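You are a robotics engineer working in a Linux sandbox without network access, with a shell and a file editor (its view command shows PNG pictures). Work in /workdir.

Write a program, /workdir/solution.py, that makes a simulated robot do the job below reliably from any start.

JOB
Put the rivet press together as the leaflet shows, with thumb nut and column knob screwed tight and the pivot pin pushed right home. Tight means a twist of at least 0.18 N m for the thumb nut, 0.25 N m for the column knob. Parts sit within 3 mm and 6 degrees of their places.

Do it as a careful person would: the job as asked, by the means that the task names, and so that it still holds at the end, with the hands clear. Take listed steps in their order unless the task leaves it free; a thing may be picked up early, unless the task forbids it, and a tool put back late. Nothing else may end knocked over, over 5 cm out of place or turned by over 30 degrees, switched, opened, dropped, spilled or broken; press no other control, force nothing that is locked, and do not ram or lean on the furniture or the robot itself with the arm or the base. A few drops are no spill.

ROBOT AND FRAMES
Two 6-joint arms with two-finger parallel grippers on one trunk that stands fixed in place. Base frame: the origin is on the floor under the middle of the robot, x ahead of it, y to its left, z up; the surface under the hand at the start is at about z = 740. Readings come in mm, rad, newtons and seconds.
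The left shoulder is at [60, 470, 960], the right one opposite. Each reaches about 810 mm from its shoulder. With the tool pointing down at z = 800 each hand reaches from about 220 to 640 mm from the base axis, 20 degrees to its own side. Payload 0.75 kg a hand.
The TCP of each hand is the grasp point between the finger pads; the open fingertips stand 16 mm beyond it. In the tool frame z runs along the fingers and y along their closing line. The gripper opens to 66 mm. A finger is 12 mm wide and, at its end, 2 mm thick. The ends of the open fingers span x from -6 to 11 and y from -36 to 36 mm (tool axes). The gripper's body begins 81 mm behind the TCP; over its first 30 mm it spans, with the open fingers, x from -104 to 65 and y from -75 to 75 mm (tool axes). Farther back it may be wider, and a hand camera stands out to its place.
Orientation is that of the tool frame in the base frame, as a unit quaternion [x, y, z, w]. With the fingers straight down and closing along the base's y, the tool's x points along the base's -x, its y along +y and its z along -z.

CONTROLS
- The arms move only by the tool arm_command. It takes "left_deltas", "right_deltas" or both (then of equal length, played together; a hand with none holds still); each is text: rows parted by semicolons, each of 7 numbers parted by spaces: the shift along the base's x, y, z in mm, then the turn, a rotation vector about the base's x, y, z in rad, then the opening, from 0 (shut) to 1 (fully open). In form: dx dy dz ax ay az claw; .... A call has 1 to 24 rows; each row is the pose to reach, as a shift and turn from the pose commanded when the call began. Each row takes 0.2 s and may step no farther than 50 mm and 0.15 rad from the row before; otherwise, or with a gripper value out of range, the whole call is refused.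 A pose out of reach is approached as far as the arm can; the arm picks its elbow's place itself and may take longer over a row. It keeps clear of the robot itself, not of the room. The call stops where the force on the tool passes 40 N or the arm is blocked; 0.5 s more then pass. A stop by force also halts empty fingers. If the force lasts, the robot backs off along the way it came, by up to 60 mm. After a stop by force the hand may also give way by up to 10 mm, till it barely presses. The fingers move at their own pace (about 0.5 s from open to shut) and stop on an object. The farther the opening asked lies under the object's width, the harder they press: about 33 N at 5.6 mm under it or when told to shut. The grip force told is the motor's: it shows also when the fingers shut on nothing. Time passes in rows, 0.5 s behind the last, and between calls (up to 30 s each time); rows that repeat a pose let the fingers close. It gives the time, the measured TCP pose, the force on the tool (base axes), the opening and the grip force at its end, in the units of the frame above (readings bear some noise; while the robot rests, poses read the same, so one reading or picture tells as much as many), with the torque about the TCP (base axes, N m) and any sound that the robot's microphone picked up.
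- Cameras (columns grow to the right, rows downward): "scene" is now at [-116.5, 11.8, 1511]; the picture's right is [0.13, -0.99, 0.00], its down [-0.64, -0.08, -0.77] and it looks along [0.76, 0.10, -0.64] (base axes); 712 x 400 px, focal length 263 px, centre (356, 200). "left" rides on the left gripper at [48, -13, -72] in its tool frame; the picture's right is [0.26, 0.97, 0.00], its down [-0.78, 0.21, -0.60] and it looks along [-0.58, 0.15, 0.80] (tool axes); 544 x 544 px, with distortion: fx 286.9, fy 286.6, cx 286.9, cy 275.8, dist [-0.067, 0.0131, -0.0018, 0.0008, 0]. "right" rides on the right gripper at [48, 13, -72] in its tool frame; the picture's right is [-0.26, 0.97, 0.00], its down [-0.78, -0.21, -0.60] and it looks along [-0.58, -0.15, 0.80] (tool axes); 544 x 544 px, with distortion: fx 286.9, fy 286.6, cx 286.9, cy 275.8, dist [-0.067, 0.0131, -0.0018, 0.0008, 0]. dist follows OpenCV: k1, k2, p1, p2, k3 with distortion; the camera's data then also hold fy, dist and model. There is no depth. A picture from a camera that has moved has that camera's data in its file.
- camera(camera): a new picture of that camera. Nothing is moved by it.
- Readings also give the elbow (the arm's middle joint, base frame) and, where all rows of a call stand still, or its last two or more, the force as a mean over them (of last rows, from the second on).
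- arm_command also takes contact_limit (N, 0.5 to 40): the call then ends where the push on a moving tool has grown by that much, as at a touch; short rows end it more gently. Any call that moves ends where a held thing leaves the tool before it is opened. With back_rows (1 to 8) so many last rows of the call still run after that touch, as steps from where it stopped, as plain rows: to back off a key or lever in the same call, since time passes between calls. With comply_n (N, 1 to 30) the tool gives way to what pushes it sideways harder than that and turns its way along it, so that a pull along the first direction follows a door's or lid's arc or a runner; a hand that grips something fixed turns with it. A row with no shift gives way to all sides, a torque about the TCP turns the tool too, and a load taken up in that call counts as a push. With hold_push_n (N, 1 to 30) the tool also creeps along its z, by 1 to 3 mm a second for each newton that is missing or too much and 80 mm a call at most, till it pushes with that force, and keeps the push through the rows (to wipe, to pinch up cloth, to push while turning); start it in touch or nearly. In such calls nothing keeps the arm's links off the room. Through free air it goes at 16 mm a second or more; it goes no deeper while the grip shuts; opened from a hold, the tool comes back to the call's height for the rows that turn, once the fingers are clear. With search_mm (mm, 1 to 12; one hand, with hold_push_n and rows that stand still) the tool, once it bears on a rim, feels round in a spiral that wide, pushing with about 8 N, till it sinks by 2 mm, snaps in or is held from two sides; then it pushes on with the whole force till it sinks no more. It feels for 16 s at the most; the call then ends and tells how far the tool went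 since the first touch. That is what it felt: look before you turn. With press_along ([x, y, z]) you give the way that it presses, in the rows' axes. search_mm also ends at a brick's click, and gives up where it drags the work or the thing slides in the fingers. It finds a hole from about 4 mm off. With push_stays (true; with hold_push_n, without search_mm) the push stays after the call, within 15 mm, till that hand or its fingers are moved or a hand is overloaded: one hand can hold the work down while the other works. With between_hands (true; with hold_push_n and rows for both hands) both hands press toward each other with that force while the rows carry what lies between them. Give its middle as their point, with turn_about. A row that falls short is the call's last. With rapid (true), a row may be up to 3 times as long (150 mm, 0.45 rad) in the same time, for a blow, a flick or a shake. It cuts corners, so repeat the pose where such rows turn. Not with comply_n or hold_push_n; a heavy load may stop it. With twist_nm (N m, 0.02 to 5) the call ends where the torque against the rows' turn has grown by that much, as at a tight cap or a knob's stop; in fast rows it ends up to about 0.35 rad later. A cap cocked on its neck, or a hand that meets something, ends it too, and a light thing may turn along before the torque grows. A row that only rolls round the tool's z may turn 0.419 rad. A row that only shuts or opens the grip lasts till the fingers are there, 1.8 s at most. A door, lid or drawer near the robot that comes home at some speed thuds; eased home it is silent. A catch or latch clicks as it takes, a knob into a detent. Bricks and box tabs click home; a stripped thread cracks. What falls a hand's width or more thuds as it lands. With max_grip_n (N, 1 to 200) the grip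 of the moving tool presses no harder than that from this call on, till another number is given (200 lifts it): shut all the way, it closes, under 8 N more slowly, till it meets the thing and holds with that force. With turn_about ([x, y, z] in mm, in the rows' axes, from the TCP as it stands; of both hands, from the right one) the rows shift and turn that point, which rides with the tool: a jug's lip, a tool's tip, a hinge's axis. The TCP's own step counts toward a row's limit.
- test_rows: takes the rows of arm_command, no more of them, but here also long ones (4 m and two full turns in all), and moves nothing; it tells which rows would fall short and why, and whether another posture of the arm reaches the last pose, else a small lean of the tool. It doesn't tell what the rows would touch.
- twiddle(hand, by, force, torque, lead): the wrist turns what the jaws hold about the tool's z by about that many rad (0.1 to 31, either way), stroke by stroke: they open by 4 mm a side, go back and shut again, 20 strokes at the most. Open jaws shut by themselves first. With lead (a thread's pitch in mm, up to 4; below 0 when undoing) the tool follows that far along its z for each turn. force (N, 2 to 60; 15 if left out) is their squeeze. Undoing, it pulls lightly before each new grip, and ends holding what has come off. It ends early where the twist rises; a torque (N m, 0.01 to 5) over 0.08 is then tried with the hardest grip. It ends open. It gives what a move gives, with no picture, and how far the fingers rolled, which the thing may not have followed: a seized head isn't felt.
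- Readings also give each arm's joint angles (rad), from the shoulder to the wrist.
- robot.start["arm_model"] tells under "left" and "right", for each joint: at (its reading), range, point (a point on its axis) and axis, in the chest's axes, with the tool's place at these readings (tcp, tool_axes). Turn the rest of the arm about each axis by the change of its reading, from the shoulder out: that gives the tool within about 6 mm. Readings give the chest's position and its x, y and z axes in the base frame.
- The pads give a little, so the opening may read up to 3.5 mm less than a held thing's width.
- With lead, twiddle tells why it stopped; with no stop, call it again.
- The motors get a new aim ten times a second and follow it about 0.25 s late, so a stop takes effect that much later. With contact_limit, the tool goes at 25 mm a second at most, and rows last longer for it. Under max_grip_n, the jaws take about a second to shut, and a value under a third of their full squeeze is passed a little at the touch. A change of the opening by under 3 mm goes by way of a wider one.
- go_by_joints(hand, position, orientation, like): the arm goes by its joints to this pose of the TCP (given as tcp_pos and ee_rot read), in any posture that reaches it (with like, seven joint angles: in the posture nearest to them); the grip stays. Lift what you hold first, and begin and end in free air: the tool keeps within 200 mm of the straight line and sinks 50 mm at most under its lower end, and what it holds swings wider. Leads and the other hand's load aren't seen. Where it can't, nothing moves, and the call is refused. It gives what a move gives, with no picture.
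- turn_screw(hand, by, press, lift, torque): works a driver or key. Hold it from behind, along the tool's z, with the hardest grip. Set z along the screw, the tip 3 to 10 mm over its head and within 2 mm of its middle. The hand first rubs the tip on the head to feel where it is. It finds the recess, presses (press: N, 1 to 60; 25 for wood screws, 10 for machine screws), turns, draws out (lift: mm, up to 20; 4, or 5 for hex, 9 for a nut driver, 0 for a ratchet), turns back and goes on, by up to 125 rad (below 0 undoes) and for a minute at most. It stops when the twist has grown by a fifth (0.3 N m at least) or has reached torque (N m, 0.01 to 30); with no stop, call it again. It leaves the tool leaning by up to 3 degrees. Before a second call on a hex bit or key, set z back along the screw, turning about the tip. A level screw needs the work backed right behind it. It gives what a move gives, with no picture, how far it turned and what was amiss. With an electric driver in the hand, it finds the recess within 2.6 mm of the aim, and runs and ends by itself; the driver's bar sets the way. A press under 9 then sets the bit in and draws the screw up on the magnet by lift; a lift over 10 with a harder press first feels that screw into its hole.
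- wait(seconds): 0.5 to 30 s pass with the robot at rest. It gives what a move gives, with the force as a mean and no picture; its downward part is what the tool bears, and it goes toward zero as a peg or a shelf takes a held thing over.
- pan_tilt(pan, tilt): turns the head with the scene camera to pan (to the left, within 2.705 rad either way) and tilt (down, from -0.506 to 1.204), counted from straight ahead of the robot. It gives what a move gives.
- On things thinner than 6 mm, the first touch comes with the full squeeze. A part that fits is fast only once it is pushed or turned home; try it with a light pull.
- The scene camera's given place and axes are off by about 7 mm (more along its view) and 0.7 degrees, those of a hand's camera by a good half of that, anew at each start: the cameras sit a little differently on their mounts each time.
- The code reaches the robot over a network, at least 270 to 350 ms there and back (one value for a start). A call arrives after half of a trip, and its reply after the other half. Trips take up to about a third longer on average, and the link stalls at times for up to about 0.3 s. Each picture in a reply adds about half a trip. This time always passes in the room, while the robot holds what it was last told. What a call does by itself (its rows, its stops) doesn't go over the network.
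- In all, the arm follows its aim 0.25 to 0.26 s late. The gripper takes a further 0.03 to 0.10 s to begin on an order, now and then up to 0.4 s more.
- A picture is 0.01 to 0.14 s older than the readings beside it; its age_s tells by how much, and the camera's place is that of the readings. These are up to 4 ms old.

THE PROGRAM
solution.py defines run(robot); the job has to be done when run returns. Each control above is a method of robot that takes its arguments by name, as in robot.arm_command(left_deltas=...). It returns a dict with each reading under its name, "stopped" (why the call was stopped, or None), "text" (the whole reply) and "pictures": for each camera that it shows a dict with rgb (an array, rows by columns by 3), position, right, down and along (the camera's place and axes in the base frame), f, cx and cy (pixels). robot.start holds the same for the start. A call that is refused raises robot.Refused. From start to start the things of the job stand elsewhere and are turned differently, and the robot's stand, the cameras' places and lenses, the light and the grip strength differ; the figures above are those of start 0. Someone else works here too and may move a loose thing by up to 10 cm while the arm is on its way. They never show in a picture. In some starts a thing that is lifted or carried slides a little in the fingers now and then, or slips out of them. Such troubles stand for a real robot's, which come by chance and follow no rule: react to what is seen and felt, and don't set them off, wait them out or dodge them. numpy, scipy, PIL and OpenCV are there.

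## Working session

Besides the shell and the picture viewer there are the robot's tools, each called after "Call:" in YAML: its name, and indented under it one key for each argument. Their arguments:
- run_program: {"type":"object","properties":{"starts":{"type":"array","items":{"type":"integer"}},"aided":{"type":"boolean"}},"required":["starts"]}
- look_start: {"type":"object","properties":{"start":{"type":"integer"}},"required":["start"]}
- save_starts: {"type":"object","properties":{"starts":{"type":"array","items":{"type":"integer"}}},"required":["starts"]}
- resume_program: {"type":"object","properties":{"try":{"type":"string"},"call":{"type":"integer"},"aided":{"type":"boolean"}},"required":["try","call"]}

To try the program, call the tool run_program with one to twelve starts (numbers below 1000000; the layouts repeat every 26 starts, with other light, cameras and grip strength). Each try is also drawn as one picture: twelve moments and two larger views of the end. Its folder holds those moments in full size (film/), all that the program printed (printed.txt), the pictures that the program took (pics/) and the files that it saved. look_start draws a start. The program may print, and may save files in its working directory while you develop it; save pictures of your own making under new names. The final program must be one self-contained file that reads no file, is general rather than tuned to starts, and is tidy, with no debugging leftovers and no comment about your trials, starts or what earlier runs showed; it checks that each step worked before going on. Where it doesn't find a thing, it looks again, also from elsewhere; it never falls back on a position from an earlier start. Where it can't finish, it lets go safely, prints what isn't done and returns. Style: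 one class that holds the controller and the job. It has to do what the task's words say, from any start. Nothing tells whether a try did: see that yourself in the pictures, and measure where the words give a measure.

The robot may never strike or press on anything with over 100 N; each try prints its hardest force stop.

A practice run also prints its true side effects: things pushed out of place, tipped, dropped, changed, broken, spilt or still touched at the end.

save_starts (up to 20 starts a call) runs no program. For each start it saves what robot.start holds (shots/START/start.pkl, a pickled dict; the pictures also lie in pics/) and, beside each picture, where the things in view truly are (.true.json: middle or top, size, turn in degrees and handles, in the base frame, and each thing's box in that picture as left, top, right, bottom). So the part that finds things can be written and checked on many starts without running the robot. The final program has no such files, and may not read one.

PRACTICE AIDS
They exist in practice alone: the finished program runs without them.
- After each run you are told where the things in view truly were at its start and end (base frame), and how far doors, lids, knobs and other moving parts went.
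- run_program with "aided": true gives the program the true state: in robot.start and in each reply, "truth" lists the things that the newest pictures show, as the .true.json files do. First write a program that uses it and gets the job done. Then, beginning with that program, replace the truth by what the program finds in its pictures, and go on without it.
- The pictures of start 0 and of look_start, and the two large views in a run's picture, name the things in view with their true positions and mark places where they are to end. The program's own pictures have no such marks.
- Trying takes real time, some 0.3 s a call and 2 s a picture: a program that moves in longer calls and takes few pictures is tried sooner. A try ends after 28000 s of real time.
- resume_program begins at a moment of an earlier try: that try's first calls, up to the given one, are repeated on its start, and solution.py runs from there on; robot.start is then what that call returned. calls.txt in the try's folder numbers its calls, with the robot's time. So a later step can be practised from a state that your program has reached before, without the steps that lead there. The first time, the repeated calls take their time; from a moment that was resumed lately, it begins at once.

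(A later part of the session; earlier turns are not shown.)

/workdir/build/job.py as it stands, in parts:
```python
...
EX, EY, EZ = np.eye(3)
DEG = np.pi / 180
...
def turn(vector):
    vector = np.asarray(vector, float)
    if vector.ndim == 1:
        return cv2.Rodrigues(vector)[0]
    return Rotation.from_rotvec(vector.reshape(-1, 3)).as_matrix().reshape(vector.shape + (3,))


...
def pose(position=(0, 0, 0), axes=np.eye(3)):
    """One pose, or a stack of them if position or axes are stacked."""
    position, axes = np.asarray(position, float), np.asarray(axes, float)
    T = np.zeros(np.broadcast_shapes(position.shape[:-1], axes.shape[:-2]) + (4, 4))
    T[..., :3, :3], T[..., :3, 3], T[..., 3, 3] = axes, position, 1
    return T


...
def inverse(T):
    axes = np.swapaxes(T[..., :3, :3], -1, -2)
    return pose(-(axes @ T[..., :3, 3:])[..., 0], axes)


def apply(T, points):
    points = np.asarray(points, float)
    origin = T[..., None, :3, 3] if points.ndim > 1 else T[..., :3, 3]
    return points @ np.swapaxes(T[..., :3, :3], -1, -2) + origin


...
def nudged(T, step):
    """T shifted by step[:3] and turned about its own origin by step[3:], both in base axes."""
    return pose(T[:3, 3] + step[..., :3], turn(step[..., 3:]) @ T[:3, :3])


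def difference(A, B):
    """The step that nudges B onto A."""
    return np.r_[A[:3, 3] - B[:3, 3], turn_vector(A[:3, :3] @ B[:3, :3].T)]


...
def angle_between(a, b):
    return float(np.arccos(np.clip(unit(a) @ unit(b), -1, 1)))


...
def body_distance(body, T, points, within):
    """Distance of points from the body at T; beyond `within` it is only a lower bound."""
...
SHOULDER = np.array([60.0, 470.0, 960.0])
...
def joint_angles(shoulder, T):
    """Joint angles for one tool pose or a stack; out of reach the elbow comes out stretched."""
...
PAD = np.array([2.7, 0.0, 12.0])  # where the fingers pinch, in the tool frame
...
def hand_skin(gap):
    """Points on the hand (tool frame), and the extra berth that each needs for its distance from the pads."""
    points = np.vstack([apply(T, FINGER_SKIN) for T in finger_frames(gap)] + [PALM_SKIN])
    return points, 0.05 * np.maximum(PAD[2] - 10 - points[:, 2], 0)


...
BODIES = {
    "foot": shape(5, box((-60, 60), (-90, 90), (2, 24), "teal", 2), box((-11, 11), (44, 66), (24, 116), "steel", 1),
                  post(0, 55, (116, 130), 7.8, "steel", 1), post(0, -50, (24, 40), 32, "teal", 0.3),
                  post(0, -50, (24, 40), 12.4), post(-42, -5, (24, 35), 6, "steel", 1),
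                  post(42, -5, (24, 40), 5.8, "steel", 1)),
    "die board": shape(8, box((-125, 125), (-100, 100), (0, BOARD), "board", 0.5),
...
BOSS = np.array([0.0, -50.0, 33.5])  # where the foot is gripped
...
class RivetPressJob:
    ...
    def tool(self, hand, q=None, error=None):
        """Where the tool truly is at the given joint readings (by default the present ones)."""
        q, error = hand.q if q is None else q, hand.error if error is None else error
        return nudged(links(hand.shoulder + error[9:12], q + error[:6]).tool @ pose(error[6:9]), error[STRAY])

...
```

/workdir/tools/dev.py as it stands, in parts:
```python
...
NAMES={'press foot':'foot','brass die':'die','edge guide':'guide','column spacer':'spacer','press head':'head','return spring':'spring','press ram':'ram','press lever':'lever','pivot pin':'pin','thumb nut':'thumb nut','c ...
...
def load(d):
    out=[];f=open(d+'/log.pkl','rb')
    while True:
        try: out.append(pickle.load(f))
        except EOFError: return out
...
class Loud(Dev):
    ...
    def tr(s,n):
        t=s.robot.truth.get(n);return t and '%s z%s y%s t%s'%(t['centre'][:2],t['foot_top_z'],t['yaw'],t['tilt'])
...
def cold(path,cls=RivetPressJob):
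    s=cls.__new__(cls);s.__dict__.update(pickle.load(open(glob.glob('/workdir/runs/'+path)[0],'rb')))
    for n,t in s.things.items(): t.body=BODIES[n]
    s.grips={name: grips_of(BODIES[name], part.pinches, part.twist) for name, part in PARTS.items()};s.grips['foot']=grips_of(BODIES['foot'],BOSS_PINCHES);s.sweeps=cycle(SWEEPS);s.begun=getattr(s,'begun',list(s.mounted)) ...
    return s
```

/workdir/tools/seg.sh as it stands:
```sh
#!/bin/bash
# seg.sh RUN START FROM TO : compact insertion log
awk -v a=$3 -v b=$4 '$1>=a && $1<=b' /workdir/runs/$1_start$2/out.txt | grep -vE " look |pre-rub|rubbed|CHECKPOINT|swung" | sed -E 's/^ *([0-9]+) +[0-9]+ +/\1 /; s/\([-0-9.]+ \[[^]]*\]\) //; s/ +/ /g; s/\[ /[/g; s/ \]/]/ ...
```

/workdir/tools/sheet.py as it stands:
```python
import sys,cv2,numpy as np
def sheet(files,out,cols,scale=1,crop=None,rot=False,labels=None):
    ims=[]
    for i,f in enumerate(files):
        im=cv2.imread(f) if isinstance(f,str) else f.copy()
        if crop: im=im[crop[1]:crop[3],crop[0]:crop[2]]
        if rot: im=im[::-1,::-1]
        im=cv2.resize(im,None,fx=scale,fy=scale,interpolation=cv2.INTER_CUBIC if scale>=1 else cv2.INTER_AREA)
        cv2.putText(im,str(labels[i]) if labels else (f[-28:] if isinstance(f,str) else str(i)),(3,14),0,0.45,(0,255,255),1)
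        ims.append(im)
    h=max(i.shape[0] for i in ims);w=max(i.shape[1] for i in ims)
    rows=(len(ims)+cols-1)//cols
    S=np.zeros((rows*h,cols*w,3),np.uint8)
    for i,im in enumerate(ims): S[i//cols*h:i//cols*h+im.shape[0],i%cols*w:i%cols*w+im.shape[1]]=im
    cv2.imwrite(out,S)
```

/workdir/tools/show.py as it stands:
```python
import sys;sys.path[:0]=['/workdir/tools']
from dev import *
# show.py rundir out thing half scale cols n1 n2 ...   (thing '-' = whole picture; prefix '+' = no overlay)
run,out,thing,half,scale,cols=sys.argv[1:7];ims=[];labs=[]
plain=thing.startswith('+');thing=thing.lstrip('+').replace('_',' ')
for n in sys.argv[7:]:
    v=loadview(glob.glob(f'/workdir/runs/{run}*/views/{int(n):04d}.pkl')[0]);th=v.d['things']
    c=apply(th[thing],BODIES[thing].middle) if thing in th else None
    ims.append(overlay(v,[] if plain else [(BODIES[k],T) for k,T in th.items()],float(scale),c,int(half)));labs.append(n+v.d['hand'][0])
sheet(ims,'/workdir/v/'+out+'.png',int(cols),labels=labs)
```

```bash
cd /workdir && cat > /tmp/q2.py <<'E'
import sys;sys.path[:0]=["/workdir/tools"]
from dev import *
np.set_printoptions(precision=3)
rows=[]
for d in sorted(glob.glob('runs/045_*'))+sorted(glob.glob('runs/044_*')):
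    aim={}
    for i,(n,k,r) in enumerate(load(d)):
        if n=='go_by_joints': aim[k['hand']]=pose(k['position'],Rotation.from_quat(k['orientation']).as_matrix())
        if n=='arm_command':
            for h,side in(('left',1),('right',-1)):
                if h+'_deltas' in k:
                    st=np.array(k[h+'_deltas'].split(';')[-1].split(),float)[:6]
                    aim[h]=nudged(aim[h],st)
                    if r['stopped']: continue
                    sh=SHOULDER*(1,side,1)
                    read=pose(r[h+'_tcp_pos'],Rotation.from_quat(r[h+'_ee_rot']).as_matrix())
                    qa,q=joint_angles(sh,aim[h]),joint_angles(sh,read)
                    rows.append((int(d[-2:]),i,*qa,*(q-qa),*difference(read,aim[h])[:3],r[h+'_finger_gap']))
R=np.array(rows);np.save('/tmp/R.npy',R)
for lo,hi in zip([0.2,.45,.5,.55,.6,.65,.7,.8,.9],[.45,.5,.55,.6,.65,.7,.8,.9,1.1]):
    m=(R[:,4]>=lo)&(R[:,4]<hi)
    if m.any(): print(lo,hi,m.sum(),'dq',R[m,9:11].mean(0),R[m,9:11].std(0),'dz',np.percentile(R[m,16],[0,10,50,90,100]),'q1max %.2f'%R[m,3].max())
m=R[:,4]<.62
for r in R[m]: print(int(r[0]),int(r[1]),r[3:5],r[9:11],r[14:17].round(1))
E
python3 /tmp/q2.py | head -70
```

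```text
0.2 0.45 5 dq [0.01  0.026] [0.025 0.018] dz [-34.909 -24.828  -9.206  -8.433  -8.406] q1max 1.20
0.45 0.5 12 dq [0.001 0.007] [0.03  0.011] dz [-40.049 -34.101   2.834  19.08   20.354] q1max 1.18
0.5 0.55 25 dq [-0.001  0.009] [0.014 0.014] dz [-18.083 -14.115  -6.139  13.393  16.868] q1max 1.18
0.55 0.6 35 dq [0.009 0.011] [0.008 0.015] dz [-14.872 -10.764  -9.22   -7.44   -6.318] q1max 1.14
0.6 0.65 9 dq [0.009 0.012] [0.005 0.009] dz [-12.521 -10.523  -9.449  -8.197  -7.206] q1max 1.14
0.65 0.7 43 dq [0.016 0.009] [0.019 0.011] dz [-40.206 -36.38   -8.81   -5.654  -3.987] q1max 1.14
0.7 0.8 137 dq [0.014 0.01 ] [0.016 0.011] dz [-49.023 -26.197  -9.186  -6.298  -0.957] q1max 1.14
0.8 0.9 181 dq [0.017 0.01 ] [0.018 0.01 ] dz [-51.103 -36.523  -9.375  -5.8     0.027] q1max 1.16
0.9 1.1 824 dq [0.018 0.009] [0.018 0.01 ] dz [-49.975 -27.965  -8.57   -4.733   4.511] q1max 1.08
52 151 [0.782 0.419] [0.012 0.01 ] [-0.1 -0.9 -9.7]
52 168 [0.718 0.567] [-0.016  0.062] [-0.5 -0.6 -9.4]
52 206 [1.119 0.592] [0.007 0.019] [-3.   2.6 -8.4]
52 217 [0.909 0.589] [-0.012  0.039] [ 0.  -1.5 -6.3]
52 485 [0.753 0.585] [ 0.016 -0.001] [ 1.5  2.  -9. ]
53 138 [0.711 0.583] [0.007 0.008] [-0.6  0.2 -6.6]
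53 155 [0.706 0.595] [0.009 0.014] [-1.4 -0.1 -9.4]
54 77 [0.723 0.566] [0.011 0.001] [ 0.1  0.1 -7.2]
54 94 [0.719 0.568] [0.012 0.004] [-0.  -0.4 -8. ]
55 115 [0.713 0.584] [0.005 0.016] [-1.4 -0.1 -7.9]
56 110 [0.757 0.469] [0.01  0.005] [ 0.1 -0.4 -7.5]
56 127 [0.706 0.592] [ 0.018 -0.008] [-0.2  1.1 -8. ]
57 52 [1.107 0.521] [0.008 0.017] [ -0.    4.  -10.2]
57 54 [1.131 0.554] [0.008 0.017] [ -1.9   4.6 -10.1]
57 56 [1.153 0.531] [ 0.024 -0.004] [ -1.2   4.7 -13.9]
57 57 [1.153 0.531] [0.022 0.001] [ -2.7   5.  -14.2]
57 111 [0.707 0.588] [0.008 0.02 ] [ -1.6   0.2 -10.7]
57 128 [0.713 0.576] [0.018 0.014] [  0.3   0.2 -14.9]
58 119 [0.701 0.611] [0.01  0.009] [-0.7 -0.1 -8.4]
58 136 [0.718 0.568] [0.012 0.005] [-0.5  0.1 -8.2]
58 634 [1.144 0.426] [-0.008  0.045] [-4.3  0.5 -8.5]
58 636 [1.172 0.504] [0.007 0.006] [-3.8  1.1 -6.1]
58 638 [1.157 0.516] [0.02  0.021] [ -5.5   3.5 -18.1]
58 639 [1.157 0.516] [0.022 0.015] [ -5.3   3.4 -17.4]
58 640 [1.103 0.445] [0.058 0.001] [ -7.5   3.3 -34.9]
59 146 [0.701 0.603] [0.009 0.011] [-0.3 -1.1 -8.7]
59 163 [0.712 0.584] [0.008 0.008] [-0.2 -0.6 -7.1]
60 125 [0.712 0.586] [0.009 0.013] [-1.8 -0.1 -9.5]
60 142 [0.709 0.589] [0.011 0.007] [-0.4  0.3 -8.8]
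61 254 [0.747 0.521] [-0.007  0.052] [ -2.3  -0.5 -12. ]
61 292 [1.141 0.556] [-0.003  0.032] [-0.3  4.5 -8.1]
61 294 [1.178 0.528] [0.004 0.019] [ 0.1  4.2 -8.8]
61 295 [1.178 0.528] [0.012 0.005] [-0.7  3.5 -9. ]
61 296 [1.116 0.464] [ 0.07  -0.011] [ -3.8   8.9 -40. ]
62 66 [0.741 0.533] [0.009 0.018] [  0.6   0.8 -10.1]
62 83 [0.737 0.54 ] [0.006 0.014] [-0.6  0.5 -7.7]
63 153 [1.115 0.586] [0.008 0.012] [ -2.    3.8 -10.2]
63 155 [1.174 0.504] [-0.016 -0.006] [ 2.1 -0.3 12.3]
63 156 [1.174 0.504] [-0.013  0.019] [-0.5  0.6  1.9]
63 157 [1.174 0.504] [-0.012  0.018] [-0.5  0.5  2.1]
63 163 [1.119 0.584] [0.012 0.006] [ -2.1   4.6 -10.7]
63 165 [1.173 0.508] [-0.008 -0.005] [1.2 1.  6.2]
63 166 [1.173 0.508] [-0.007  0.014] [ 0.1  1.8 -0. ]
63 167 [1.173 0.508] [-0.011  0.004] [0.7 1.1 5.6]
63 173 [1.12  0.571] [0.012 0.007] [ -1.9   3.9 -10.8]
63 175 [1.174 0.5  ] [-0.019 -0.005] [ 3.  -0.3 14.1]
63 176 [1.174 0.5  ] [-0.019 -0.013] [ 3.4 -0.7 16.9]
63 177 [1.174 0.5  ] [-0.017 -0.011] [ 3.1 -0.5 14.7]
63 182 [1.121 0.579] [0.007 0.015] [ -2.7   4.7 -10.7]
63 184 [1.18  0.491] [-0.024 -0.012] [ 4.6 -0.5 19.6]
63 185 [1.18  0.491] [-0.023  0.009] [ 3.3  0.4 12.5]
63 186 [1.18  0.491] [-0.025  0.005] [ 3.   0.6 14.7]
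63 191 [1.121 0.58 ] [0.012 0.011] [ -2.    3.7 -11.8]
63 193 [1.175 0.502] [-0.016 -0.006] [ 2.6  0.2 12.4]
63 194 [1.175 0.502] [-0.011  0.013] [-0.   1.1  2.7]
63 195 [1.175 0.502] [-0.009  0.009] [0.1 0.9 2.9]
63 201 [1.118 0.562] [0.012 0.006] [ -3.5   1.9 -10.8]
63 203 [1.184 0.48 ] [-0.034  0.008] [ 3.5 -0.9 20.4]
63 205 [1.123 0.489] [0.032 0.003] [ -3.4   3.9 -23.1]
63 206 [1.123 0.489] [0.04  0.023] [ -5.7   5.6 -35.3]
63 212 [1.125 0.566] [ 0.024 -0.02 ] [ -1.3   3.6 -10.1]
```

```bash
cd /workdir && cat > /tmp/q3.py <<'E'
import sys;sys.path[:0]=["/workdir/tools"]
from dev import *
j=cold('045_start63/cp_sb156.pkl');h=j.hands[0]
L=load('runs/045_start63')
for i in (84,144,153,155,156,165,166,175,176,184,193,203):
    r=L[i][2];read=pose(r['left_tcp_pos'],Rotation.from_quat(r['left_ee_rot']).as_matrix());q=joint_angles(h.shoulder,read);T=j.tool(h,q)
    out=[]
    for n,t in j.things.items():
        p,b=hand_skin(r['left_finger_gap']);d=body_distance(t.body,t.T,apply(T,p),40)
        if d.min()<25: out.append('%s %.1f at %s'%(n,d.min(),p[d.argmin()]))
    print(i,'col',apply(inverse(T)@j.things['foot'].T,(0,55,130)),'boss',apply(inverse(T)@j.things['foot'].T,BOSS),out,r['left_ft_force'],r['left_torque'])
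E
python3 /tmp/q3.py; ls runs/045_start63/film runs/045_start63/*.png
```

```text
84 col [-20.1  93.5 -86.1] boss [ 16.9 -10.4   4.3] ['foot -5.1 at [  8.8 -16.5   8.6]'] [-6.9, 6.8, 0.9] [-0.17, -0.06, -0.1]
144 col [-20.9  97.5 -85.6] boss [ 6.8 -5.   9.5] ['foot -5.3 at [  8.2 -15.8  13.2]'] [-7.4, 6.9, 2.9] [0.11, -0.08, 0.02]
153 col [ 38.4  73.6 -91.6] boss [ 2.1 -1.1 24.3] ['foot 5.9 at [  2.7 -22.7  16.5]'] [-7.5, 7.2, 1.0] [-0.08, -0.08, 0.01]
155 col [ 50.3  74.2 -86. ] boss [17.2 -1.1 30.5] ['foot 11.6 at [  7.6 -22.7  16.5]'] [-13.2, 10.6, 2.7] [-0.06, -0.15, 0.04]
156 col [ 45.2  75.8 -94.5] boss [11.   0.8 21.9] ['foot -0.2 at [ 7.6 -0.1 16.5]'] [-3.5, 3.3, 2.0] [0.04, 0.06, -0.04]
165 col [ 47.2  74.  -91. ] boss [13.2 -1.1 25.4] ['foot 7.0 at [  7.6 -22.9  16.5]'] [-11.2, 9.1, 1.9] [-0.08, -0.11, 0.0]
166 col [ 44.1  74.6 -96. ] boss [ 9.6 -0.5 20.2] ['foot -2.3 at [ 7.6  0.  16.5]'] [-4.5, 4.9, 1.6] [0.03, 0.02, -0.03]
175 col [ 51.5  73.4 -84.1] boss [19.5 -2.  32.7] ['foot 14.1 at [  7.6 -23.1  16.5]'] [-10.9, 9.4, 3.1] [-0.07, -0.03, 0.02]
176 col [ 53.  73. -82.] boss [21.2 -2.1 35. ] ['foot 15.8 at [ 7.6  0.  16.5]'] [-2.8, 2.3, 3.4] [0.06, 0.09, -0.03]
184 col [ 54.   72.  -80.7] boss [22.6 -3.3 36.2] ['foot 17.9 at [  7.6 -23.   16.5]'] [-11.7, 10.9, 3.5] [-0.05, -0.03, -0.01]
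193 col [ 49.6  73.4 -85.7] boss [16.5 -1.4 31.1] ['foot 11.7 at [  7.6 -22.9  16.5]'] [-7.6, 6.6, 2.6] [-0.05, -0.01, 0.01]
203 col [ 54.2  72.7 -78.8] boss [22.7 -2.9 37.9] ['foot 19.6 at [  7.6 -23.1  16.5]'] [-4.5, 4.6, 3.3] [0.14, 0.12, -0.02]
runs/045_start63/film.png

runs/045_start63/film:
00_0s.png
01_21s.png
02_52s.png
03_76s.png
04_124s.png
05_154s.png
06_190s.png
07_240s.png
08_284s.png
09_335s.png
10_419s.png
11_482s.png
```

View /workdir/runs/045_start63/film/11_482s.png

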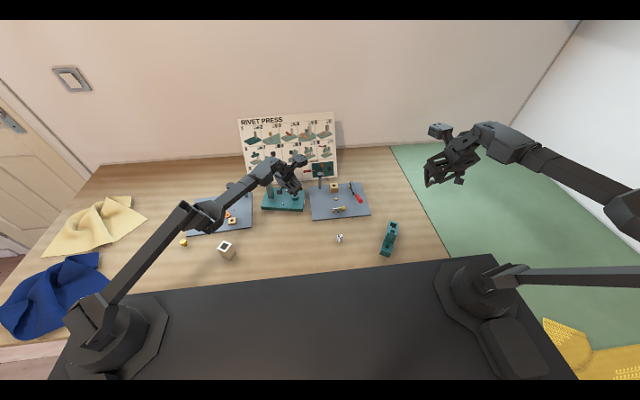

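```bash
cd /workdir && sed -n 150,160p runs/045_start63/calls.txt | cut -c1-200; python3 - <<'E'
import sys;sys.path[:0]=["/workdir/tools"]
from dev import *
L=load('runs/045_start63')
for i in (153,155,156,203,204,205): print(i,L[i][0],L[i][1],L[i][2]['text'][:900].replace('\n',' | '),'\n')
E
```

```text
150 310.1 s camera
151 317.3 s arm_command
152 317.6 s camera
153 320.2 s arm_command
154 320.5 s camera
155 322.8 s arm_command
156 324.3 s arm_command
157 325.7 s arm_command
158 328.1 s arm_command
159 333.9 s arm_command
160 335.2 s arm_command
153 arm_command {'left_deltas': '-1.00410 -3.79297 -5.56941 -0.00125 0.00435 0.00293 0.69697; 0.23580 -4.64214 -10.92490 0.00457 0.00170 0.00144 0.69697; 0.75385 -6.17405 -15.59692 0.00543 0.00292 0.00084 0.69697; 1.20478 -7.52575 -19.71507 0.00619 0.00400 0.00027 0.69697; 1.58090 -8.66809 -23.19204 0.00682 0.00492 -0.00025 0.69697; 1.86813 -9.55082 -25.87664 0.00731 0.00563 -0.00067 0.69697; 2.00415 -10.05868 -27.33932 0.00743 0.00613 -0.00089 0.69697'} time: 320.2 | left_tcp_pos: [554.6, 21.9, 807.6] | left_ee_rot: [0.464, 0.862, -0.111, 0.17] | left_ft_force: [-7.5, 7.2, 1.0] | left_torque: [-0.08, -0.08, 0.01] | left_finger_gap: 45.4 | left_grasp_force: 0.1 | left_joint angles: [0.693, 1.124, 0.0, 0.597, 0.171, 1.045, -0.353] | left_elbow: [286.6, 279.8, 1035.1] | right_tcp_pos: [329.6, -405.4, 1033.1] | right_ee_rot: [-0.122, 0.985, 0.018, 0.124] | right_ft_force: [0.2, -1.1, -0.1] | right_torque: [0.01, 0.05, 0.01] | right_finger_gap: 46.2 | right_grasp_force: 0.1 | right_joint angles: [0.227, -0.429, 0.0, 2.103, 0.012, 1.216, -0.024] | right_elbow: [-9.5, -486.5, 1257.0] | left joints allow a turn about the tool's z of: [2.618, -3.316] | chest position: [0.0, 0.1, 960.1] | chest axes: [[1.0, 0.0, 0.0], [0.0, 1.0, 0.0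], [0.0, 0.0, 1.0]] | head pan, tilt: [-0.108, 0.834] 

155 arm_command {'left_deltas': '0.24065 -1.37117 -2.60524 -0.00166 0.00208 -0.00051 0.69697; 0.61909 -2.38706 -5.04964 -0.00153 0.00263 -0.00165 0.69697; 0.94655 -3.28577 -7.20369 -0.00144 0.00313 -0.00268 0.69697; 1.21800 -4.04718 -9.02191 -0.00138 0.00357 -0.00358 0.69697; 1.42407 -4.63687 -10.42545 -0.00134 0.00391 -0.00429 0.69697; 1.53535 -4.96006 -11.19287 -0.00128 0.00403 -0.00486 0.69697'} time: 322.8 | left_tcp_pos: [560.2, 12.8, 818.9] | left_ee_rot: [0.465, 0.858, -0.115, 0.184] | left_ft_force: [-13.2, 10.6, 2.7] | left_torque: [-0.06, -0.15, 0.04] | left_finger_gap: 45.4 | left_grasp_force: 0.1 | left_joint angles: [0.696, 1.159, 0.0, 0.497, 0.168, 1.079, -0.347] | left_elbow: [292.0, 278.6, 1024.8] | right_tcp_pos: [329.6, -405.4, 1033.1] | right_ee_rot: [-0.122, 0.985, 0.018, 0.124] | right_ft_force: [0.6, -0.8, 0.8] | right_torque: [0.03, -0.02, 0.0] | right_finger_gap: 46.2 | right_grasp_force: 0.0 | right_joint angles: [0.227, -0.429, 0.0, 2.103, 0.012, 1.216, -0.024] | right_elbow: [-9.5, -486.5, 1257.0] | left joints allow a turn about the tool's z of: [2.618, -3.316] | chest position: [0.0, 0.1, 960.1] | chest axes: [[1.0, 0.0, 0.0], [0.0, 1.0, 0.0], [0.0, 0.0, 1.0]] | head pan, tilt: [-0.108, 0.834] 

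156 arm_command {'left_deltas': '0.00000 0.00000 -0.00000 0.00000 -0.00000 -0.00000 0.00000; 0.00000 0.00000 -0.00000 0.00000 -0.00000 -0.00000 0.00000'} time: 324.3 | left_tcp_pos: [557.6, 13.7, 808.5] | left_ee_rot: [0.465, 0.86, -0.114, 0.179] | left_ft_force: [-3.5, 3.3, 2.0] | left_mean force: [-4.16, 3.69, 2.57] | left_torque: [0.04, 0.06, -0.04] | left_finger_gap: 0.1 | left_grasp_force: 17.8 | left_joint angles: [0.698, 1.166, 0.0, 0.515, 0.169, 1.066, -0.346] | left_elbow: [288.2, 279.6, 1025.5] | right_tcp_pos: [329.6, -405.4, 1033.1] | right_ee_rot: [-0.122, 0.985, 0.018, 0.124] | right_ft_force: [-0.5, -0.5, 0.5] | right_mean force: [0.28, -0.3, -0.04] | right_torque: [0.0, 0.0, 0.02] | right_finger_gap: 46.2 | right_grasp_force: 0.1 | right_joint angles: [0.227, -0.429, 0.0, 2.103, 0.01, 1.216, -0.024] | right_elbow: [-9.5, -486.5, 1257.0] | left joints allow a turn about the tool's z of: [2.618, -3.316] | chest position: [0.0, 0.1, 960.1] | chest axes: [[1.0, 0.0, 0.0], [0.0, 1.0, 0.0], [0.0, 0.0, 1.0]] | head pan, tilt: [-0.108, 0.834] 

203 arm_command {'left_deltas': '0.50661 -0.51107 -2.94226 0.00085 0.00116 -0.00073 0.69697; 1.72959 0.00006 -6.14770 0.00490 0.00219 0.00859 0.69697; -0.34597 -3.13786 -8.85916 0.00597 0.00320 0.00273 0.69697; -0.05362 -3.56819 -11.24937 0.00691 0.00409 0.00221 0.69697; 0.27376 -3.84181 -13.26759 0.00770 0.00485 0.00194 0.69697; 0.37812 -4.21413 -14.82598 0.00831 0.00544 0.00139 0.69697; 0.49836 -4.35059 -15.67372 0.00856 0.00578 0.00110 0.69697'} time: 450.7 | left_tcp_pos: [562.6, 12.3, 828.0] | left_ee_rot: [0.464, 0.858, -0.117, 0.19] | left_ft_force: [-4.5, 4.6, 3.3] | left_torque: [0.14, 0.12, -0.02] | left_finger_gap: 46.3 | left_grasp_force: 0.1 | left_joint angles: [0.695, 1.157, 0.0, 0.473, 0.171, 1.094, -0.344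] | left_elbow: [289.9, 279.1, 1024.1] | right_tcp_pos: [329.6, -405.4, 1033.1] | right_ee_rot: [-0.122, 0.985, 0.018, 0.124] | right_ft_force: [0.5, 0.7, -0.2] | right_torque: [0.0, 0.02, -0.01] | right_finger_gap: 46.2 | right_grasp_force: 0.0 | right_joint angles: [0.227, -0.429, 0.0, 2.103, 0.01, 1.216, -0.024] | right_elbow: [-9.5, -486.5, 1257.0] | left joints allow a turn about the tool's z of: [2.618, -3.316] | chest position: [0.0, 0.1, 960.1] | chest axes: [[1.0, 0.0, 0.0], [0.0, 1.0, 0.0], [0.0, 0.0, 1.0]] | head pan, tilt: [-0.108, 0.834] 

204 go_by_joints {'hand': 'left', 'position': [565.6717271499971, 9.361139630764669, 846.1211765718155], 'orientation': [0.4625152456063808, 0.854146923566335, -0.12026518254655398, 0.205058446329038]} time: 451.8 | left_tcp_pos: [563.2, 12.3, 829.1] | left_ee_rot: [0.463, 0.858, -0.117, 0.191] | left_ft_force: [3.0, -1.7, -0.2] | left_torque: [0.03, 0.06, -0.03] | left_finger_gap: 46.3 | left_grasp_force: 0.0 | left_joint angles: [0.695, 1.155, 0.0, 0.475, 0.169, 1.093, -0.344] | left_elbow: [285.5, 280.4, 1028.9] | right_tcp_pos: [329.6, -405.4, 1033.1] | right_ee_rot: [-0.122, 0.985, 0.018, 0.124] | right_ft_force: [-0.2, -0.4, 0.0] | right_torque: [-0.03, -0.02, 0.02] | right_finger_gap: 46.2 | right_grasp_force: 0.0 | right_joint angles: [0.227, -0.429, 0.0, 2.103, 0.01, 1.216, -0.024] | right_elbow: [-9.5, -486.5, 1257.0] | chest position: [0.0, 0.1, 960.1] | chest axes: [[1.0, 0.0, 0.0], [0.0, 1.0, 0.0], [0.0, 0.0, 1.0]] | head pan, tilt: [-0.108, 0.834] 

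205 arm_command {'left_deltas': '0.00000 0.00000 -0.00000 0.00000 0.00000 0.00000 0.00000; 0.00000 0.00000 -0.00000 0.00000 0.00000 0.00000 0.00000'} time: 453.3 | left_tcp_pos: [562.3, 13.3, 823.0] | left_ee_rot: [0.463, 0.859, -0.117, 0.187] | left_ft_force: [3.5, -3.8, -0.4] | left_mean force: [3.93, -3.05, 0.42] | left_torque: [0.02, 0.02, -0.02] | left_finger_gap: 0.1 | left_grasp_force: 16.2 | left_joint angles: [0.695, 1.159, 0.0, 0.487, 0.169, 1.086, -0.344] | left_elbow: [292.4, 281.1, 1023.5] | right_tcp_pos: [329.6, -405.4, 1033.1] | right_ee_rot: [-0.122, 0.985, 0.018, 0.124] | right_ft_force: [0.7, -0.3, 0.1] | right_mean force: [0.12, -0.22, 0.01] | right_torque: [0.01, 0.0, 0.03] | right_finger_gap: 46.2 | right_grasp_force: 0.2 | right_joint angles: [0.227, -0.429, 0.0, 2.103, 0.01, 1.216, -0.024] | right_elbow: [-9.5, -486.5, 1257.0] | left joints allow a turn about the tool's z of: [2.618, -3.316] | chest position: [0.0, 0.1, 960.1] | chest axes: [[1.0, 0.0, 0.0], [0.0, 1.0, 0.0], [0.0, 0.0, 1.0]] | head pan, tilt: [-0.108, 0.834] 
```

```bash
cd /workdir; bash tools/seg.sh 045 55 900 1130 135 | head -64
```

```text
901 SEATED ram [-0.1 -1.3 -0.1 | 1.0 -0.9 -165.2] [278.0, -125.0] z[808.0, 899.0] y43.0 t0
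901 NOT SEATED lever [296.0 -218.7 -142.1 | -0.6 -0.6 -22.0] [543.0, -357.0] z[749.0, 822.0] y-87.0 t0
901 PLAN lever 3.9 ['r w14 ->(243,-145) up0 tilt0']
901 PICK lever r w14 ->(243,-145) up0 tilt0 [543.0, -357.0] z[749.0, 822.0] y-87.0 t0
910 gap 13.5 inhand [0.6 -2.0 0.6 | -0.6 0.5 -0.0] F [0.1 -0.1 -4.2]
913 watch from [21. 197.3 60.5]
913 q [1. 0.2 1.7 0.1 1.2 0.5]
915 true (921.0, 0) h 31.8 miss [0.3 0. 0.] turn [0.2 0. 0.2] F [-0.1 -0.7 -1.7] gap 13.5
919 true (916.0, 1) h 26.2 miss [-0.3 -0.2 -0.] turn [-0.3 0.4 0.2] F [-1.7 -3.2 -1.9] gap 13.5
923 true (908.0, 2) h 18.7 miss [-1.4 -0.6 -0.] turn [-1.2 1. 0.1] F [0. -2.6 -2.2] gap 13.5
923 enter True
928 true (884.0, 3) h 1.8 miss [0.4 0.2 0.] turn [0.9 -2.1 0.2] F [1.5 2.2 6.8] gap 13.5
932 true (890.0, 1) h 0.5 miss [0.5 0.6 0.] turn [0.1 -0.4 0.1] F [-2.2 -3.9 1.] gap 13.5
932 feed True
937 SEATED lever [0.8 -0.3 -0.0 | -0.5 -0.4 0.2] [249.0, -140.0] z[889.0, 963.0] y-64.0 t1
937 NOT SEATED pin [170.0 -158.9 -137.9 | 45.0 -173.1 -1.7] [473.0, -276.0] z[756.0, 774.0] y4.0 t90
937 PLAN pin 5.4 ['r w17 ->(298,-94) up90 tilt63']
937 PICK pin r w17 ->(298,-94) up90 tilt63 [473.0, -276.0] z[756.0, 774.0] y4.0 t90
947 gap 16.7 inhand [0.7 0.8 1.3 | -0.2 0.2 -0.0] F [3.1 0.7 -2.4]
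950 watch from [-117.7 26.4 112.4]
950 q [0.4 0.6 1.5 1. 1.7 -1.5]
952 true (892.0, 90) h 49.7 miss [1.4 0.7 1.5] turn [-0.5 -0.5 1.4] F [-0.1 0.3 -1.4] gap 16.3
957 true (890.0, 91) h 40.4 miss [-0.6 -0.3 0.7] turn [0.6 0.3 0.8] F [-1.2 -0.5 -1.6] gap 16.3
960 true (890.0, 90) h 33.2 miss [-0.6 -0.3 0.9] turn [1.2 -0. 1.2] F [-0.2 -1.9 -1.] gap 16.3
960 enter True
967 true (890.0, 89) h 5.6 miss [0.4 0.2 0.5] turn [0.5 -0.5 -0.5] F [1.9 -13.8 4.7] gap 16.3
971 true (890.0, 90) h 6.9 miss [0.2 0.1 0.3] turn [0.1 -0. -0.] F [-0.7 -14.7 0.] gap 16.2
975 true (890.0, 90) h 6.3 miss [1.5 0.7 -0.2] turn [0.2 -0.3 -1.4] F [-3.3 -10. 2.2] gap 16.2
979 true (890.0, 90) h 5.8 miss [1.4 0.6 -0.2] turn [-0.2 -0.1 -1.4] F [2.2 -12.8 -0.2] gap 16.3
980 feed False
983 true (890.0, 91) h 48.7 miss [-1.6 -0.8 0.6] turn [1.1 0.4 -0.7] F [4.4 2.4 -2.5] gap 16.3
988 true (890.0, 90) h 42.0 miss [-0. -0. -0.3] turn [0.6 -0.9 0.4] F [0.7 -0.6 -1.4] gap 16.3
991 true (891.0, 90) h 37.0 miss [-0.1 -0. 0.6] turn [1.1 -0.7 0.2] F [3.8 -2.8 -1.2] gap 16.3
994 true (890.0, 91) h 27.6 miss [-0.6 -0.3 1.7] turn [2.5 0.1 -1.3] F [4.7 2.1 -4.5] gap 16.6
994 enter True
1001 true (890.0, 89) h 5.3 miss [0.7 0.3 0.2] turn [0.1 0.2 -1.4] F [1.8 -14.5 2.6] gap 16.5
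1005 true (890.0, 89) h 5.1 miss [0.5 0.2 0.] turn [-0.3 0. -1.2] F [-0.7 -12.5 0.7] gap 16.5
1009 true (890.0, 89) h 5.1 miss [0.4 0.2 0.1] turn [-0.2 0.2 -1.2] F [-0.3 -12.4 1.2] gap 16.5
1013 true (890.0, 90) h 5.0 miss [0.6 0.3 -0.3] turn [-0.2 0.3 -1.5] F [0.8 -13.2 0.3] gap 16.4
1014 feed False
1017 true (891.0, 90) h 47.5 miss [-1.3 -0.6 0.4] turn [0.4 -0. -0.8] F [2.8 2.1 -1.3] gap 16.4
1021 true (890.0, 90) h 40.0 miss [0.7 0.3 0.1] turn [1.2 -0.3 -1.3] F [0. -0.7 -1.] gap 16.4
1024 true (889.0, 91) h 36.3 miss [-0.2 -0.1 0.3] turn [2.1 0.1 -1.2] F [3.5 -1.8 0.1] gap 16.4
1024 enter True
1032 true (890.0, 89) h 4.5 miss [0.7 0.3 0.1] turn [-0. -0.4 -0.7] F [1.9 -10.5 1.2] gap 16.4
1036 true (890.0, 89) h 4.8 miss [0.5 0.2 -0.5] turn [-0.7 -0.1 -0.7] F [0.5 -10.8 -1.6] gap 16.4
1040 true (890.0, 90) h 4.9 miss [0.3 0.1 -0.5] turn [-0.4 -0.1 -0.5] F [-1.6 -13.5 -0.4] gap 16.4
1044 true (890.0, 90) h 5.0 miss [0. 0. -0.7] turn [-0.7 -0.1 -0.4] F [-1.1 -12.5 2.2] gap 16.4
1045 feed False
1048 true (889.0, 90) h 49.7 miss [-1.5 -0.7 -1.7] turn [-0.8 0.8 -0.5] F [4.3 2.1 -2.6] gap 16.4
1053 true (891.0, 91) h 41.0 miss [-0.8 -0.4 0.8] turn [0.8 -0.2 0.1] F [-1.2 -0.3 -0.5] gap 16.4
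1056 true (890.0, 91) h 33.7 miss [-0.1 -0. 0.4] turn [1.5 -1.2 0.2] F [2.3 0.9 -0.8] gap 16.4
1056 enter True
1063 true (890.0, 90) h 4.7 miss [0.4 0.2 0.] turn [0.5 0.3 -0.8] F [-1. -13.4 1.8] gap 16.4
1067 true (890.0, 89) h 4.9 miss [0.4 0.2 -0.4] turn [-0.4 0.2 -0.3] F [-1.3 -13.8 -1.1] gap 16.4
1071 true (890.0, 90) h 4.9 miss [0.7 0.3 -0.6] turn [-0.4 -0.1 -0.5] F [-3.7 -18.4 3.4] gap 16.4
1075 true (891.0, 89) h 4.8 miss [0.8 0.4 0.] turn [-0.2 -0.3 -0.3] F [-0.1 -14.1 3.7] gap 16.4
1076 feed False
1079 true (889.0, 90) h 50.0 miss [-1.5 -0.7 -1.8] turn [-1.1 0.6 0.6] F [4.1 2.5 -1.3] gap 16.4
1084 true (890.0, 91) h 40.0 miss [-0.1 -0. 0.3] turn [0.8 0.4 -0.3] F [0.5 -1.5 -0.3] gap 16.4
1087 true (890.0, 91) h 36.2 miss [0. 0. 0.7] turn [1.3 0.3 -0.2] F [3.6 -0.8 -1.5] gap 16.4
1087 enter True
1095 true (891.0, 89) h 4.6 miss [0.8 0.3 0.9] turn [0.8 -0.2 -0.5] F [-3.6 -14.3 0.4] gap 16.4
1099 true (891.0, 89) h 4.5 miss [0.8 0.4 0.5] turn [0.9 -0.2 -0.5] F [-0.2 -12.7 -1.5] gap 16.4
```

```bash
cd /workdir && grep -E "^ *(96[0-9]|97[0-2]) " runs/045_start55/out.txt | cut -c1-150; python3 tools/show.py 045_start55 p55 pin 130 2.2 2 $(ls runs/045_start55/views | sed 's/.pkl//' | awk '$1>=965 && $1<=971' | head -4); cat > /tmp/q4.py <<'E'
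import sys;sys.path[:0]=["/workdir/tools"]
from dev import *
run=sys.argv[1];name=sys.argv[2]
for n in sys.argv[3:]:
    d=pickle.load(open(glob.glob(f'runs/{run}/views/{int(n):04d}.pkl')[0],'rb'));T=d['tool'];p,b=hand_skin(d['gap']);out=[]
    for k,P in d['things'].items():
        dd=body_distance(BODIES[k],P,apply(T,p),40)
        if dd.min()<15 and k!=name: out.append('%s %.1f at %s'%(k,dd.min(),p[dd.argmin()]))
    print(n,d['hand'],'pad in part',apply(inverse(d['things'][name])@T,PAD),'tilt %.0f'%(angle_between(T[:3,2],-d['things'][name][:3,2])/DEG),out)
E
python3 /tmp/q4.py 045_start55 pin 947 951 956 959 966 970 1000 1062
```

```text
 960  1948 look l [0.0 0.0 0.1 | 0.0 0.0 -0.0] lever:0.64/1.2 foot:0.63/0.5 head:0.65/1.2 ram:0.66/1.0 guide:0.71/0.4 pin:0.67/1.1 spring:0.91/0.6 spa
 960  1948     (33.3 [-0.2 -0.1  0.6]) true (890.0, 90) h 33.2 miss [-0.6 -0.3  0.9] turn [ 1.2 -0.   1.2] F [-0.2 -1.9 -1. ] gap 16.3
 960  1948 enter True
 966  1958 look r [-0.1 -0.9 -0.3 | 0.3 -0.2 0.3] head:0.68/3.1 lever:0.71/3.0 !foot:0.35/1.4 ram:0.81/1.4 guide:0.73/1.5 spacer:0.51/0.6 pin:0.65/1.1
 967  1958 look l [-0.0 -0.0 0.0 | 0.0 0.0 0.0] !lever:0.26/2.2 foot:0.59/1.4 !head:0.32/2.7 !ram:0.29/1.7 guide:0.68/1.3 !pin:0.33/0.8 spring:0.36/0.
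 967  1958     (4.0 [-0.1 -0.   0.4]) true (890.0, 89) h 5.6 miss [0.4 0.2 0.5] turn [ 0.5 -0.5 -0.5] F [  1.9 -13.8   4.7] gap 16.3
 967  1958     pre-rub h 5.6 miss [0.4 0.2 0.5] turn [ 0.5 -0.5 -0.5] F [  1.9 -13.8   4.7] gap 16.3
 968  1965     rubbed h 5.8 miss [-0.7 -0.3 -0.2] turn [ 0.5 -0.9 -0.1] F [ 8.8 -4.5 -1.4] gap 16.2
 970  1967 look r [0.1 -0.1 0.0 | 0.1 -0.0 -0.0] head:0.71/0.9 lever:0.72/1.1 foot:0.40/1.1 ram:0.85/1.0 guide:0.80/1.1 spacer:0.53/0.3 pin:0.76/1.1 s
 971  1967 look l [0.0 -0.1 0.0 | 0.0 -0.0 -0.0] !lever:0.29/2.2 foot:0.62/0.8 head:0.46/4.1 ram:0.40/2.1 guide:0.69/1.5 !pin:0.25/1.4 spring:0.54/0.3
 971  1967     (5.5 [-0.6 -0.3 -0.4]) true (890.0, 90) h 6.9 miss [0.2 0.1 0.3] turn [ 0.1 -0.  -0. ] F [ -0.7 -14.7   0. ] gap 16.2
 971  1967     pre-rub h 6.9 miss [0.2 0.1 0.3] turn [ 0.1 -0.  -0. ] F [ -0.7 -14.7   0. ] gap 16.2
 972  1974     rubbed h 7.3 miss [-0.2 -0.1 -0.1] turn [-0.  -0.1  0. ] F [ 7.9 -4.7 -1.2] gap 16.2
947 right pad in part [-0.8 -0.9 45.7] tilt 40 []
951 right pad in part [-0.9 -0.6 45.6] tilt 41 []
956 right pad in part [-0.8 -0.4 45.7] tilt 39 []
959 right pad in part [-0.8 -0.3 45.9] tilt 39 []
966 right pad in part [-0.8 -0.6 45.7] tilt 40 ['head 6.6 at [-2.2  8.2 16.5]']
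970 right pad in part [-0.8 -0.7 45. ] tilt 41 ['head 6.8 at [-2.2  8.1 16.5]']
1000 right pad in part [-0.8 -0.1 45.5] tilt 48 ['head 6.3 at [-2.2  8.2 16.5]']
1062 right pad in part [-0.7  0.7 46.2] tilt 55 ['head 5.8 at [-2.2  8.2 16.5]', 'lever 14.8 at [-2.2  8.2 16.5]']
```

View /workdir/v/p55.png

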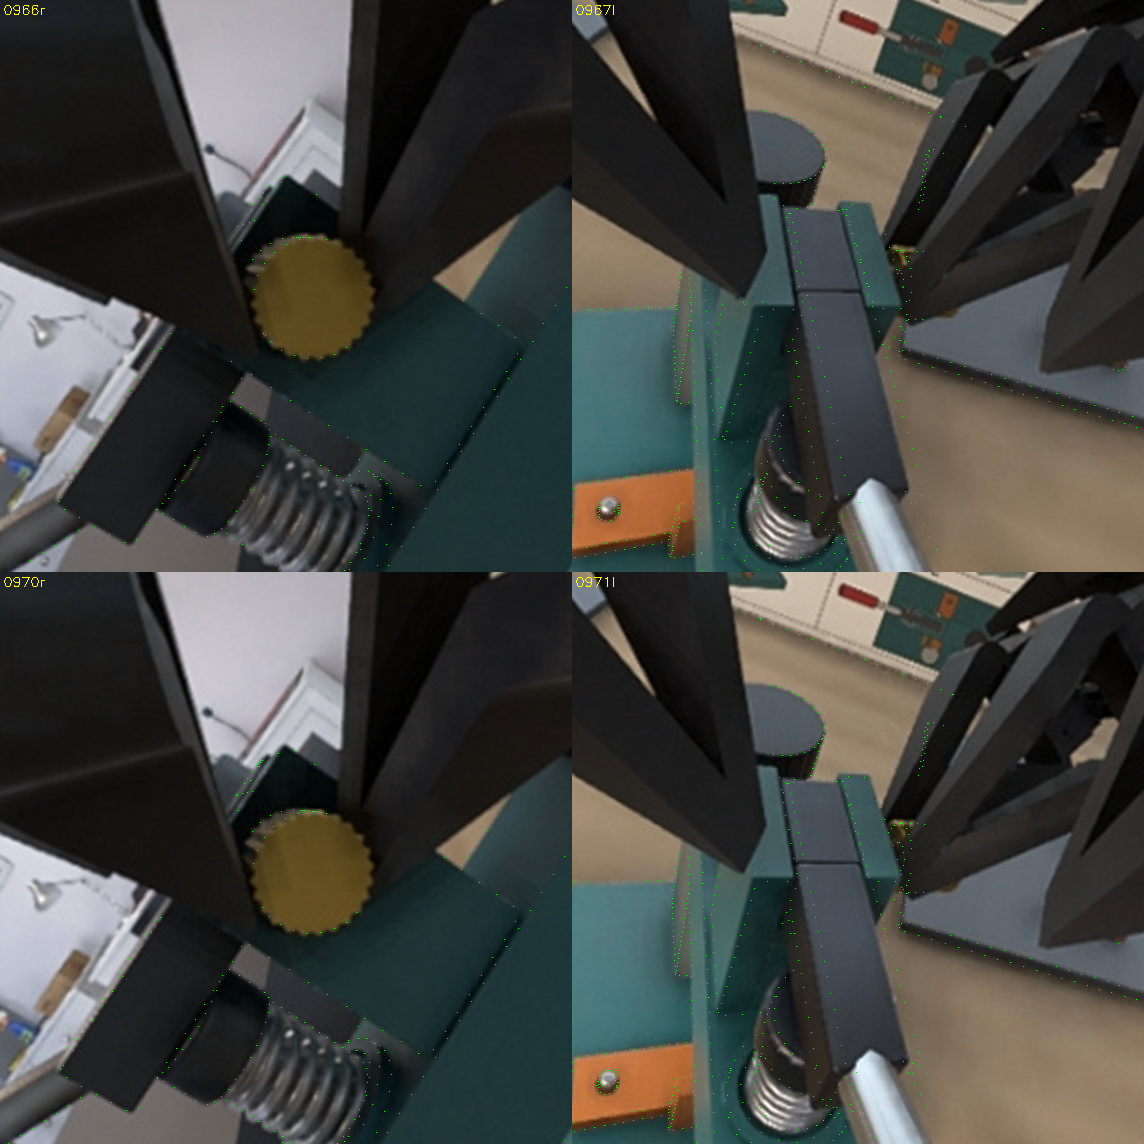

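```bash
cd /workdir && cat > /tmp/q5.py <<'E'
import sys;sys.path[:0]=["/workdir/tools"]
from dev import *
def pinh(run,idx):
    L=load(run);tr={}
    for i,(n,k,r) in enumerate(L):
        for t in r.get('truth',[]):
            if t['name'] in NAMES: tr[NAMES[t['name']]]=t
        if i in idx:
            hd=tr['head'];R=turn(EZ*hd['yaw']*DEG);out=[]
            for k in('pin','lever','ram','foot'):
                out.append('%s %s y%s t%s'%(k,R.T@(np.array(tr[k]['centre'])-hd['centre']),tr[k]['yaw'],tr[k]['tilt']))
            print(i,hd['centre'],hd['yaw'],hd['tilt'],*out,tr['pin']['size'] if 'size' in tr['pin'] else '')
pinh('runs/045_start55',(951,959,966,967,970,978,1000,1012,1043,1062,1074))
for s in (53,54,58,59,60):
    n=len(load('runs/045_start%d'%s));pinh('runs/045_start%d'%s,(n-1,))
E
python3 /tmp/q5.py; grep -h -A3 -E "PLAN pin" runs/045_start{52,53,54,56,58,59,60,61}/out.txt | grep PLAN | cut -c1-120
```

```text
951 [325.0, -102.0, 871.0] -64.0 0 pin [ 54.3 -14.2  34. ] y-152.0 t90 lever [  0.8 -85.   55. ] y-64.0 t1 ram [  0.1 -52.3 -18. ] y43.0 t0 foot [  1.4  -1.8 -66. ] y-64.0 t0 [18.0, 18.0, 54.0]
959 [325.0, -102.0, 871.0] -64.0 0 pin [ 38.2 -15.3  32. ] y-154.0 t90 lever [ -0.1 -84.5  55. ] y-64.0 t1 ram [  0.1 -52.3 -18. ] y43.0 t0 foot [  1.4  -1.8 -66. ] y-64.0 t0 [18.0, 18.0, 54.0]
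966 [325.0, -101.0, 871.0] -66.0 0 pin [ 11.  -14.7  32. ] y-154.0 t89 lever [  0.2 -85.5  56. ] y-65.0 t0 ram [ -0.3 -52.4 -17. ] y42.0 t0 foot [  2.3  -2.1 -66. ] y-64.0 t0 [18.0, 18.0, 54.0]
967 [325.0, -101.0, 871.0] -66.0 0 pin [ 11.  -14.7  32. ] y-154.0 t89 lever [  0.2 -85.5  56. ] y-65.0 t0 ram [ -0.3 -52.4 -17. ] y42.0 t0 foot [  2.3  -2.1 -66. ] y-64.0 t0 [18.0, 18.0, 54.0]
970 [325.0, -101.0, 872.0] -66.0 0 pin [ 10.5 -15.6  31. ] y-155.0 t90 lever [  0.7 -84.6  55. ] y-65.0 t0 ram [ -0.3 -52.4 -18. ] y42.0 t0 foot [  2.3  -2.1 -67. ] y-64.0 t0 [18.0, 18.0, 54.0]
978 [325.0, -101.0, 871.0] -66.0 0 pin [ 10.5 -15.6  32. ] y-155.0 t90 lever [  0.2 -85.5  56. ] y-65.0 t0 ram [ -0.3 -52.4 -17. ] y42.0 t0 foot [  2.3  -2.1 -66. ] y-64.0 t0 [18.0, 18.0, 54.0]
1000 [325.0, -101.0, 871.0] -66.0 0 pin [ 10.5 -15.6  32. ] y-155.0 t89 lever [  0.2 -85.5  56. ] y-65.0 t0 ram [ -0.3 -52.4 -17. ] y42.0 t0 foot [  2.3  -2.1 -66. ] y-64.0 t0 [18.0, 18.0, 54.0]
1012 [325.0, -101.0, 871.0] -66.0 0 pin [ 10.5 -15.6  32. ] y-155.0 t90 lever [  0.2 -85.5  56. ] y-65.0 t0 ram [ -0.3 -52.4 -17. ] y42.0 t0 foot [  2.3  -2.1 -66. ] y-64.0 t0 [18.0, 18.0, 54.0]
1043 [325.0, -101.0, 871.0] -66.0 0 pin [  9.6 -15.2  32. ] y-155.0 t90 lever [  0.2 -85.5  56. ] y-65.0 t0 ram [ -0.3 -52.4 -17. ] y42.0 t0 foot [  2.3  -2.1 -66. ] y-64.0 t0 [18.0, 18.0, 54.0]
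1062 [325.0, -101.0, 871.0] -66.0 0 pin [  9.6 -15.2  32. ] y-155.0 t90 lever [  0.2 -85.5  56. ] y-65.0 t0 ram [ -0.3 -52.4 -17. ] y42.0 t0 foot [  2.3  -2.1 -66. ] y-64.0 t0 [18.0, 18.0, 54.0]
1074 [325.0, -101.0, 872.0] -66.0 0 pin [  9.6 -15.2  31. ] y-153.0 t89 lever [  0.2 -85.5  55. ] y-65.0 t0 ram [ -0.3 -52.4 -18. ] y42.0 t0 foot [  1.4  -1.7 -67. ] y-64.0 t0 [18.0, 18.0, 54.0]
818 [321.0, 106.0, 871.0] -113.0 0 pin [  5.3 -15.1  31. ] y-21.0 t91 lever [ -0.8 -85.1  55. ] y-113.0 t1 ram [ -1.  -51.5 -18. ] y-171.0 t1 foot [  0.8  -1.8 -66. ] y-112.0 t0 [18.0, 18.0, 54.0]
637 [323.0, -112.0, 871.0] -76.0 0 pin [  4.4 -15.5  31. ] y-166.0 t90 lever [  0.3 -85.6  55. ] y-75.0 t1 ram [ -0.5 -51.4 -18. ] y-20.0 t0 foot [  1.5  -2.4 -66. ] y-74.0 t0 [18.0, 18.0, 54.0]
894 [324.0, 119.0, 871.0] -104.0 1 pin [  5.8 -15.   31. ] y164.0 t90 lever [  0.7 -85.4  55. ] y-104.0 t1 ram [  0.7 -52.4 -18. ] y129.0 t1 foot [  1.5  -1.7 -66. ] y-102.0 t0 [18.0, 18.0, 54.0]
791 [328.0, -114.0, 871.0] -81.0 1 pin [  4.7 -14.9  31. ] y-171.0 t90 lever [  0.7 -85.2  55. ] y-81.0 t1 ram [ -0.2 -52.6 -18. ] y-72.0 t1 foot [  0.8  -1.1 -66. ] y-79.0 t0 [18.0, 18.0, 54.0]
869 [327.0, -117.0, 871.0] -83.0 0 pin [  5.1 -15.7  31. ] y-173.0 t90 lever [  0.6 -85.7  55. ] y-83.0 t1 ram [ -0.3 -51.4 -18. ] y108.0 t1 foot [  1.7  -2.2 -66. ] y-82.0 t0 [18.0, 18.0, 54.0]
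 975  2024 PLAN pin 5.5 ['r w17 ->(322,141) up90 tilt56']
 746  1567 PLAN pin 5.7 ['r w17 ->(319,133) up90 tilt63']
 581  1215 PLAN pin 5.4 ['r w17 ->(302,-94) up90 tilt63']
 684  1410 PLAN pin 5.7 ['r w17 ->(315,136) up90 tilt63']
 837  1746 PLAN pin 5.6 ['r w17 ->(318,138) up90 tilt56']
 731  1544 PLAN pin 5.5 ['r w17 ->(308,-99) up90 tilt71']
 809  1624 PLAN pin 5.4 ['r w17 ->(311,-99) up89 tilt71']
1147  2324 PLAN pin 5.6 ['r w17 ->(302,155) up90 tilt56']
```

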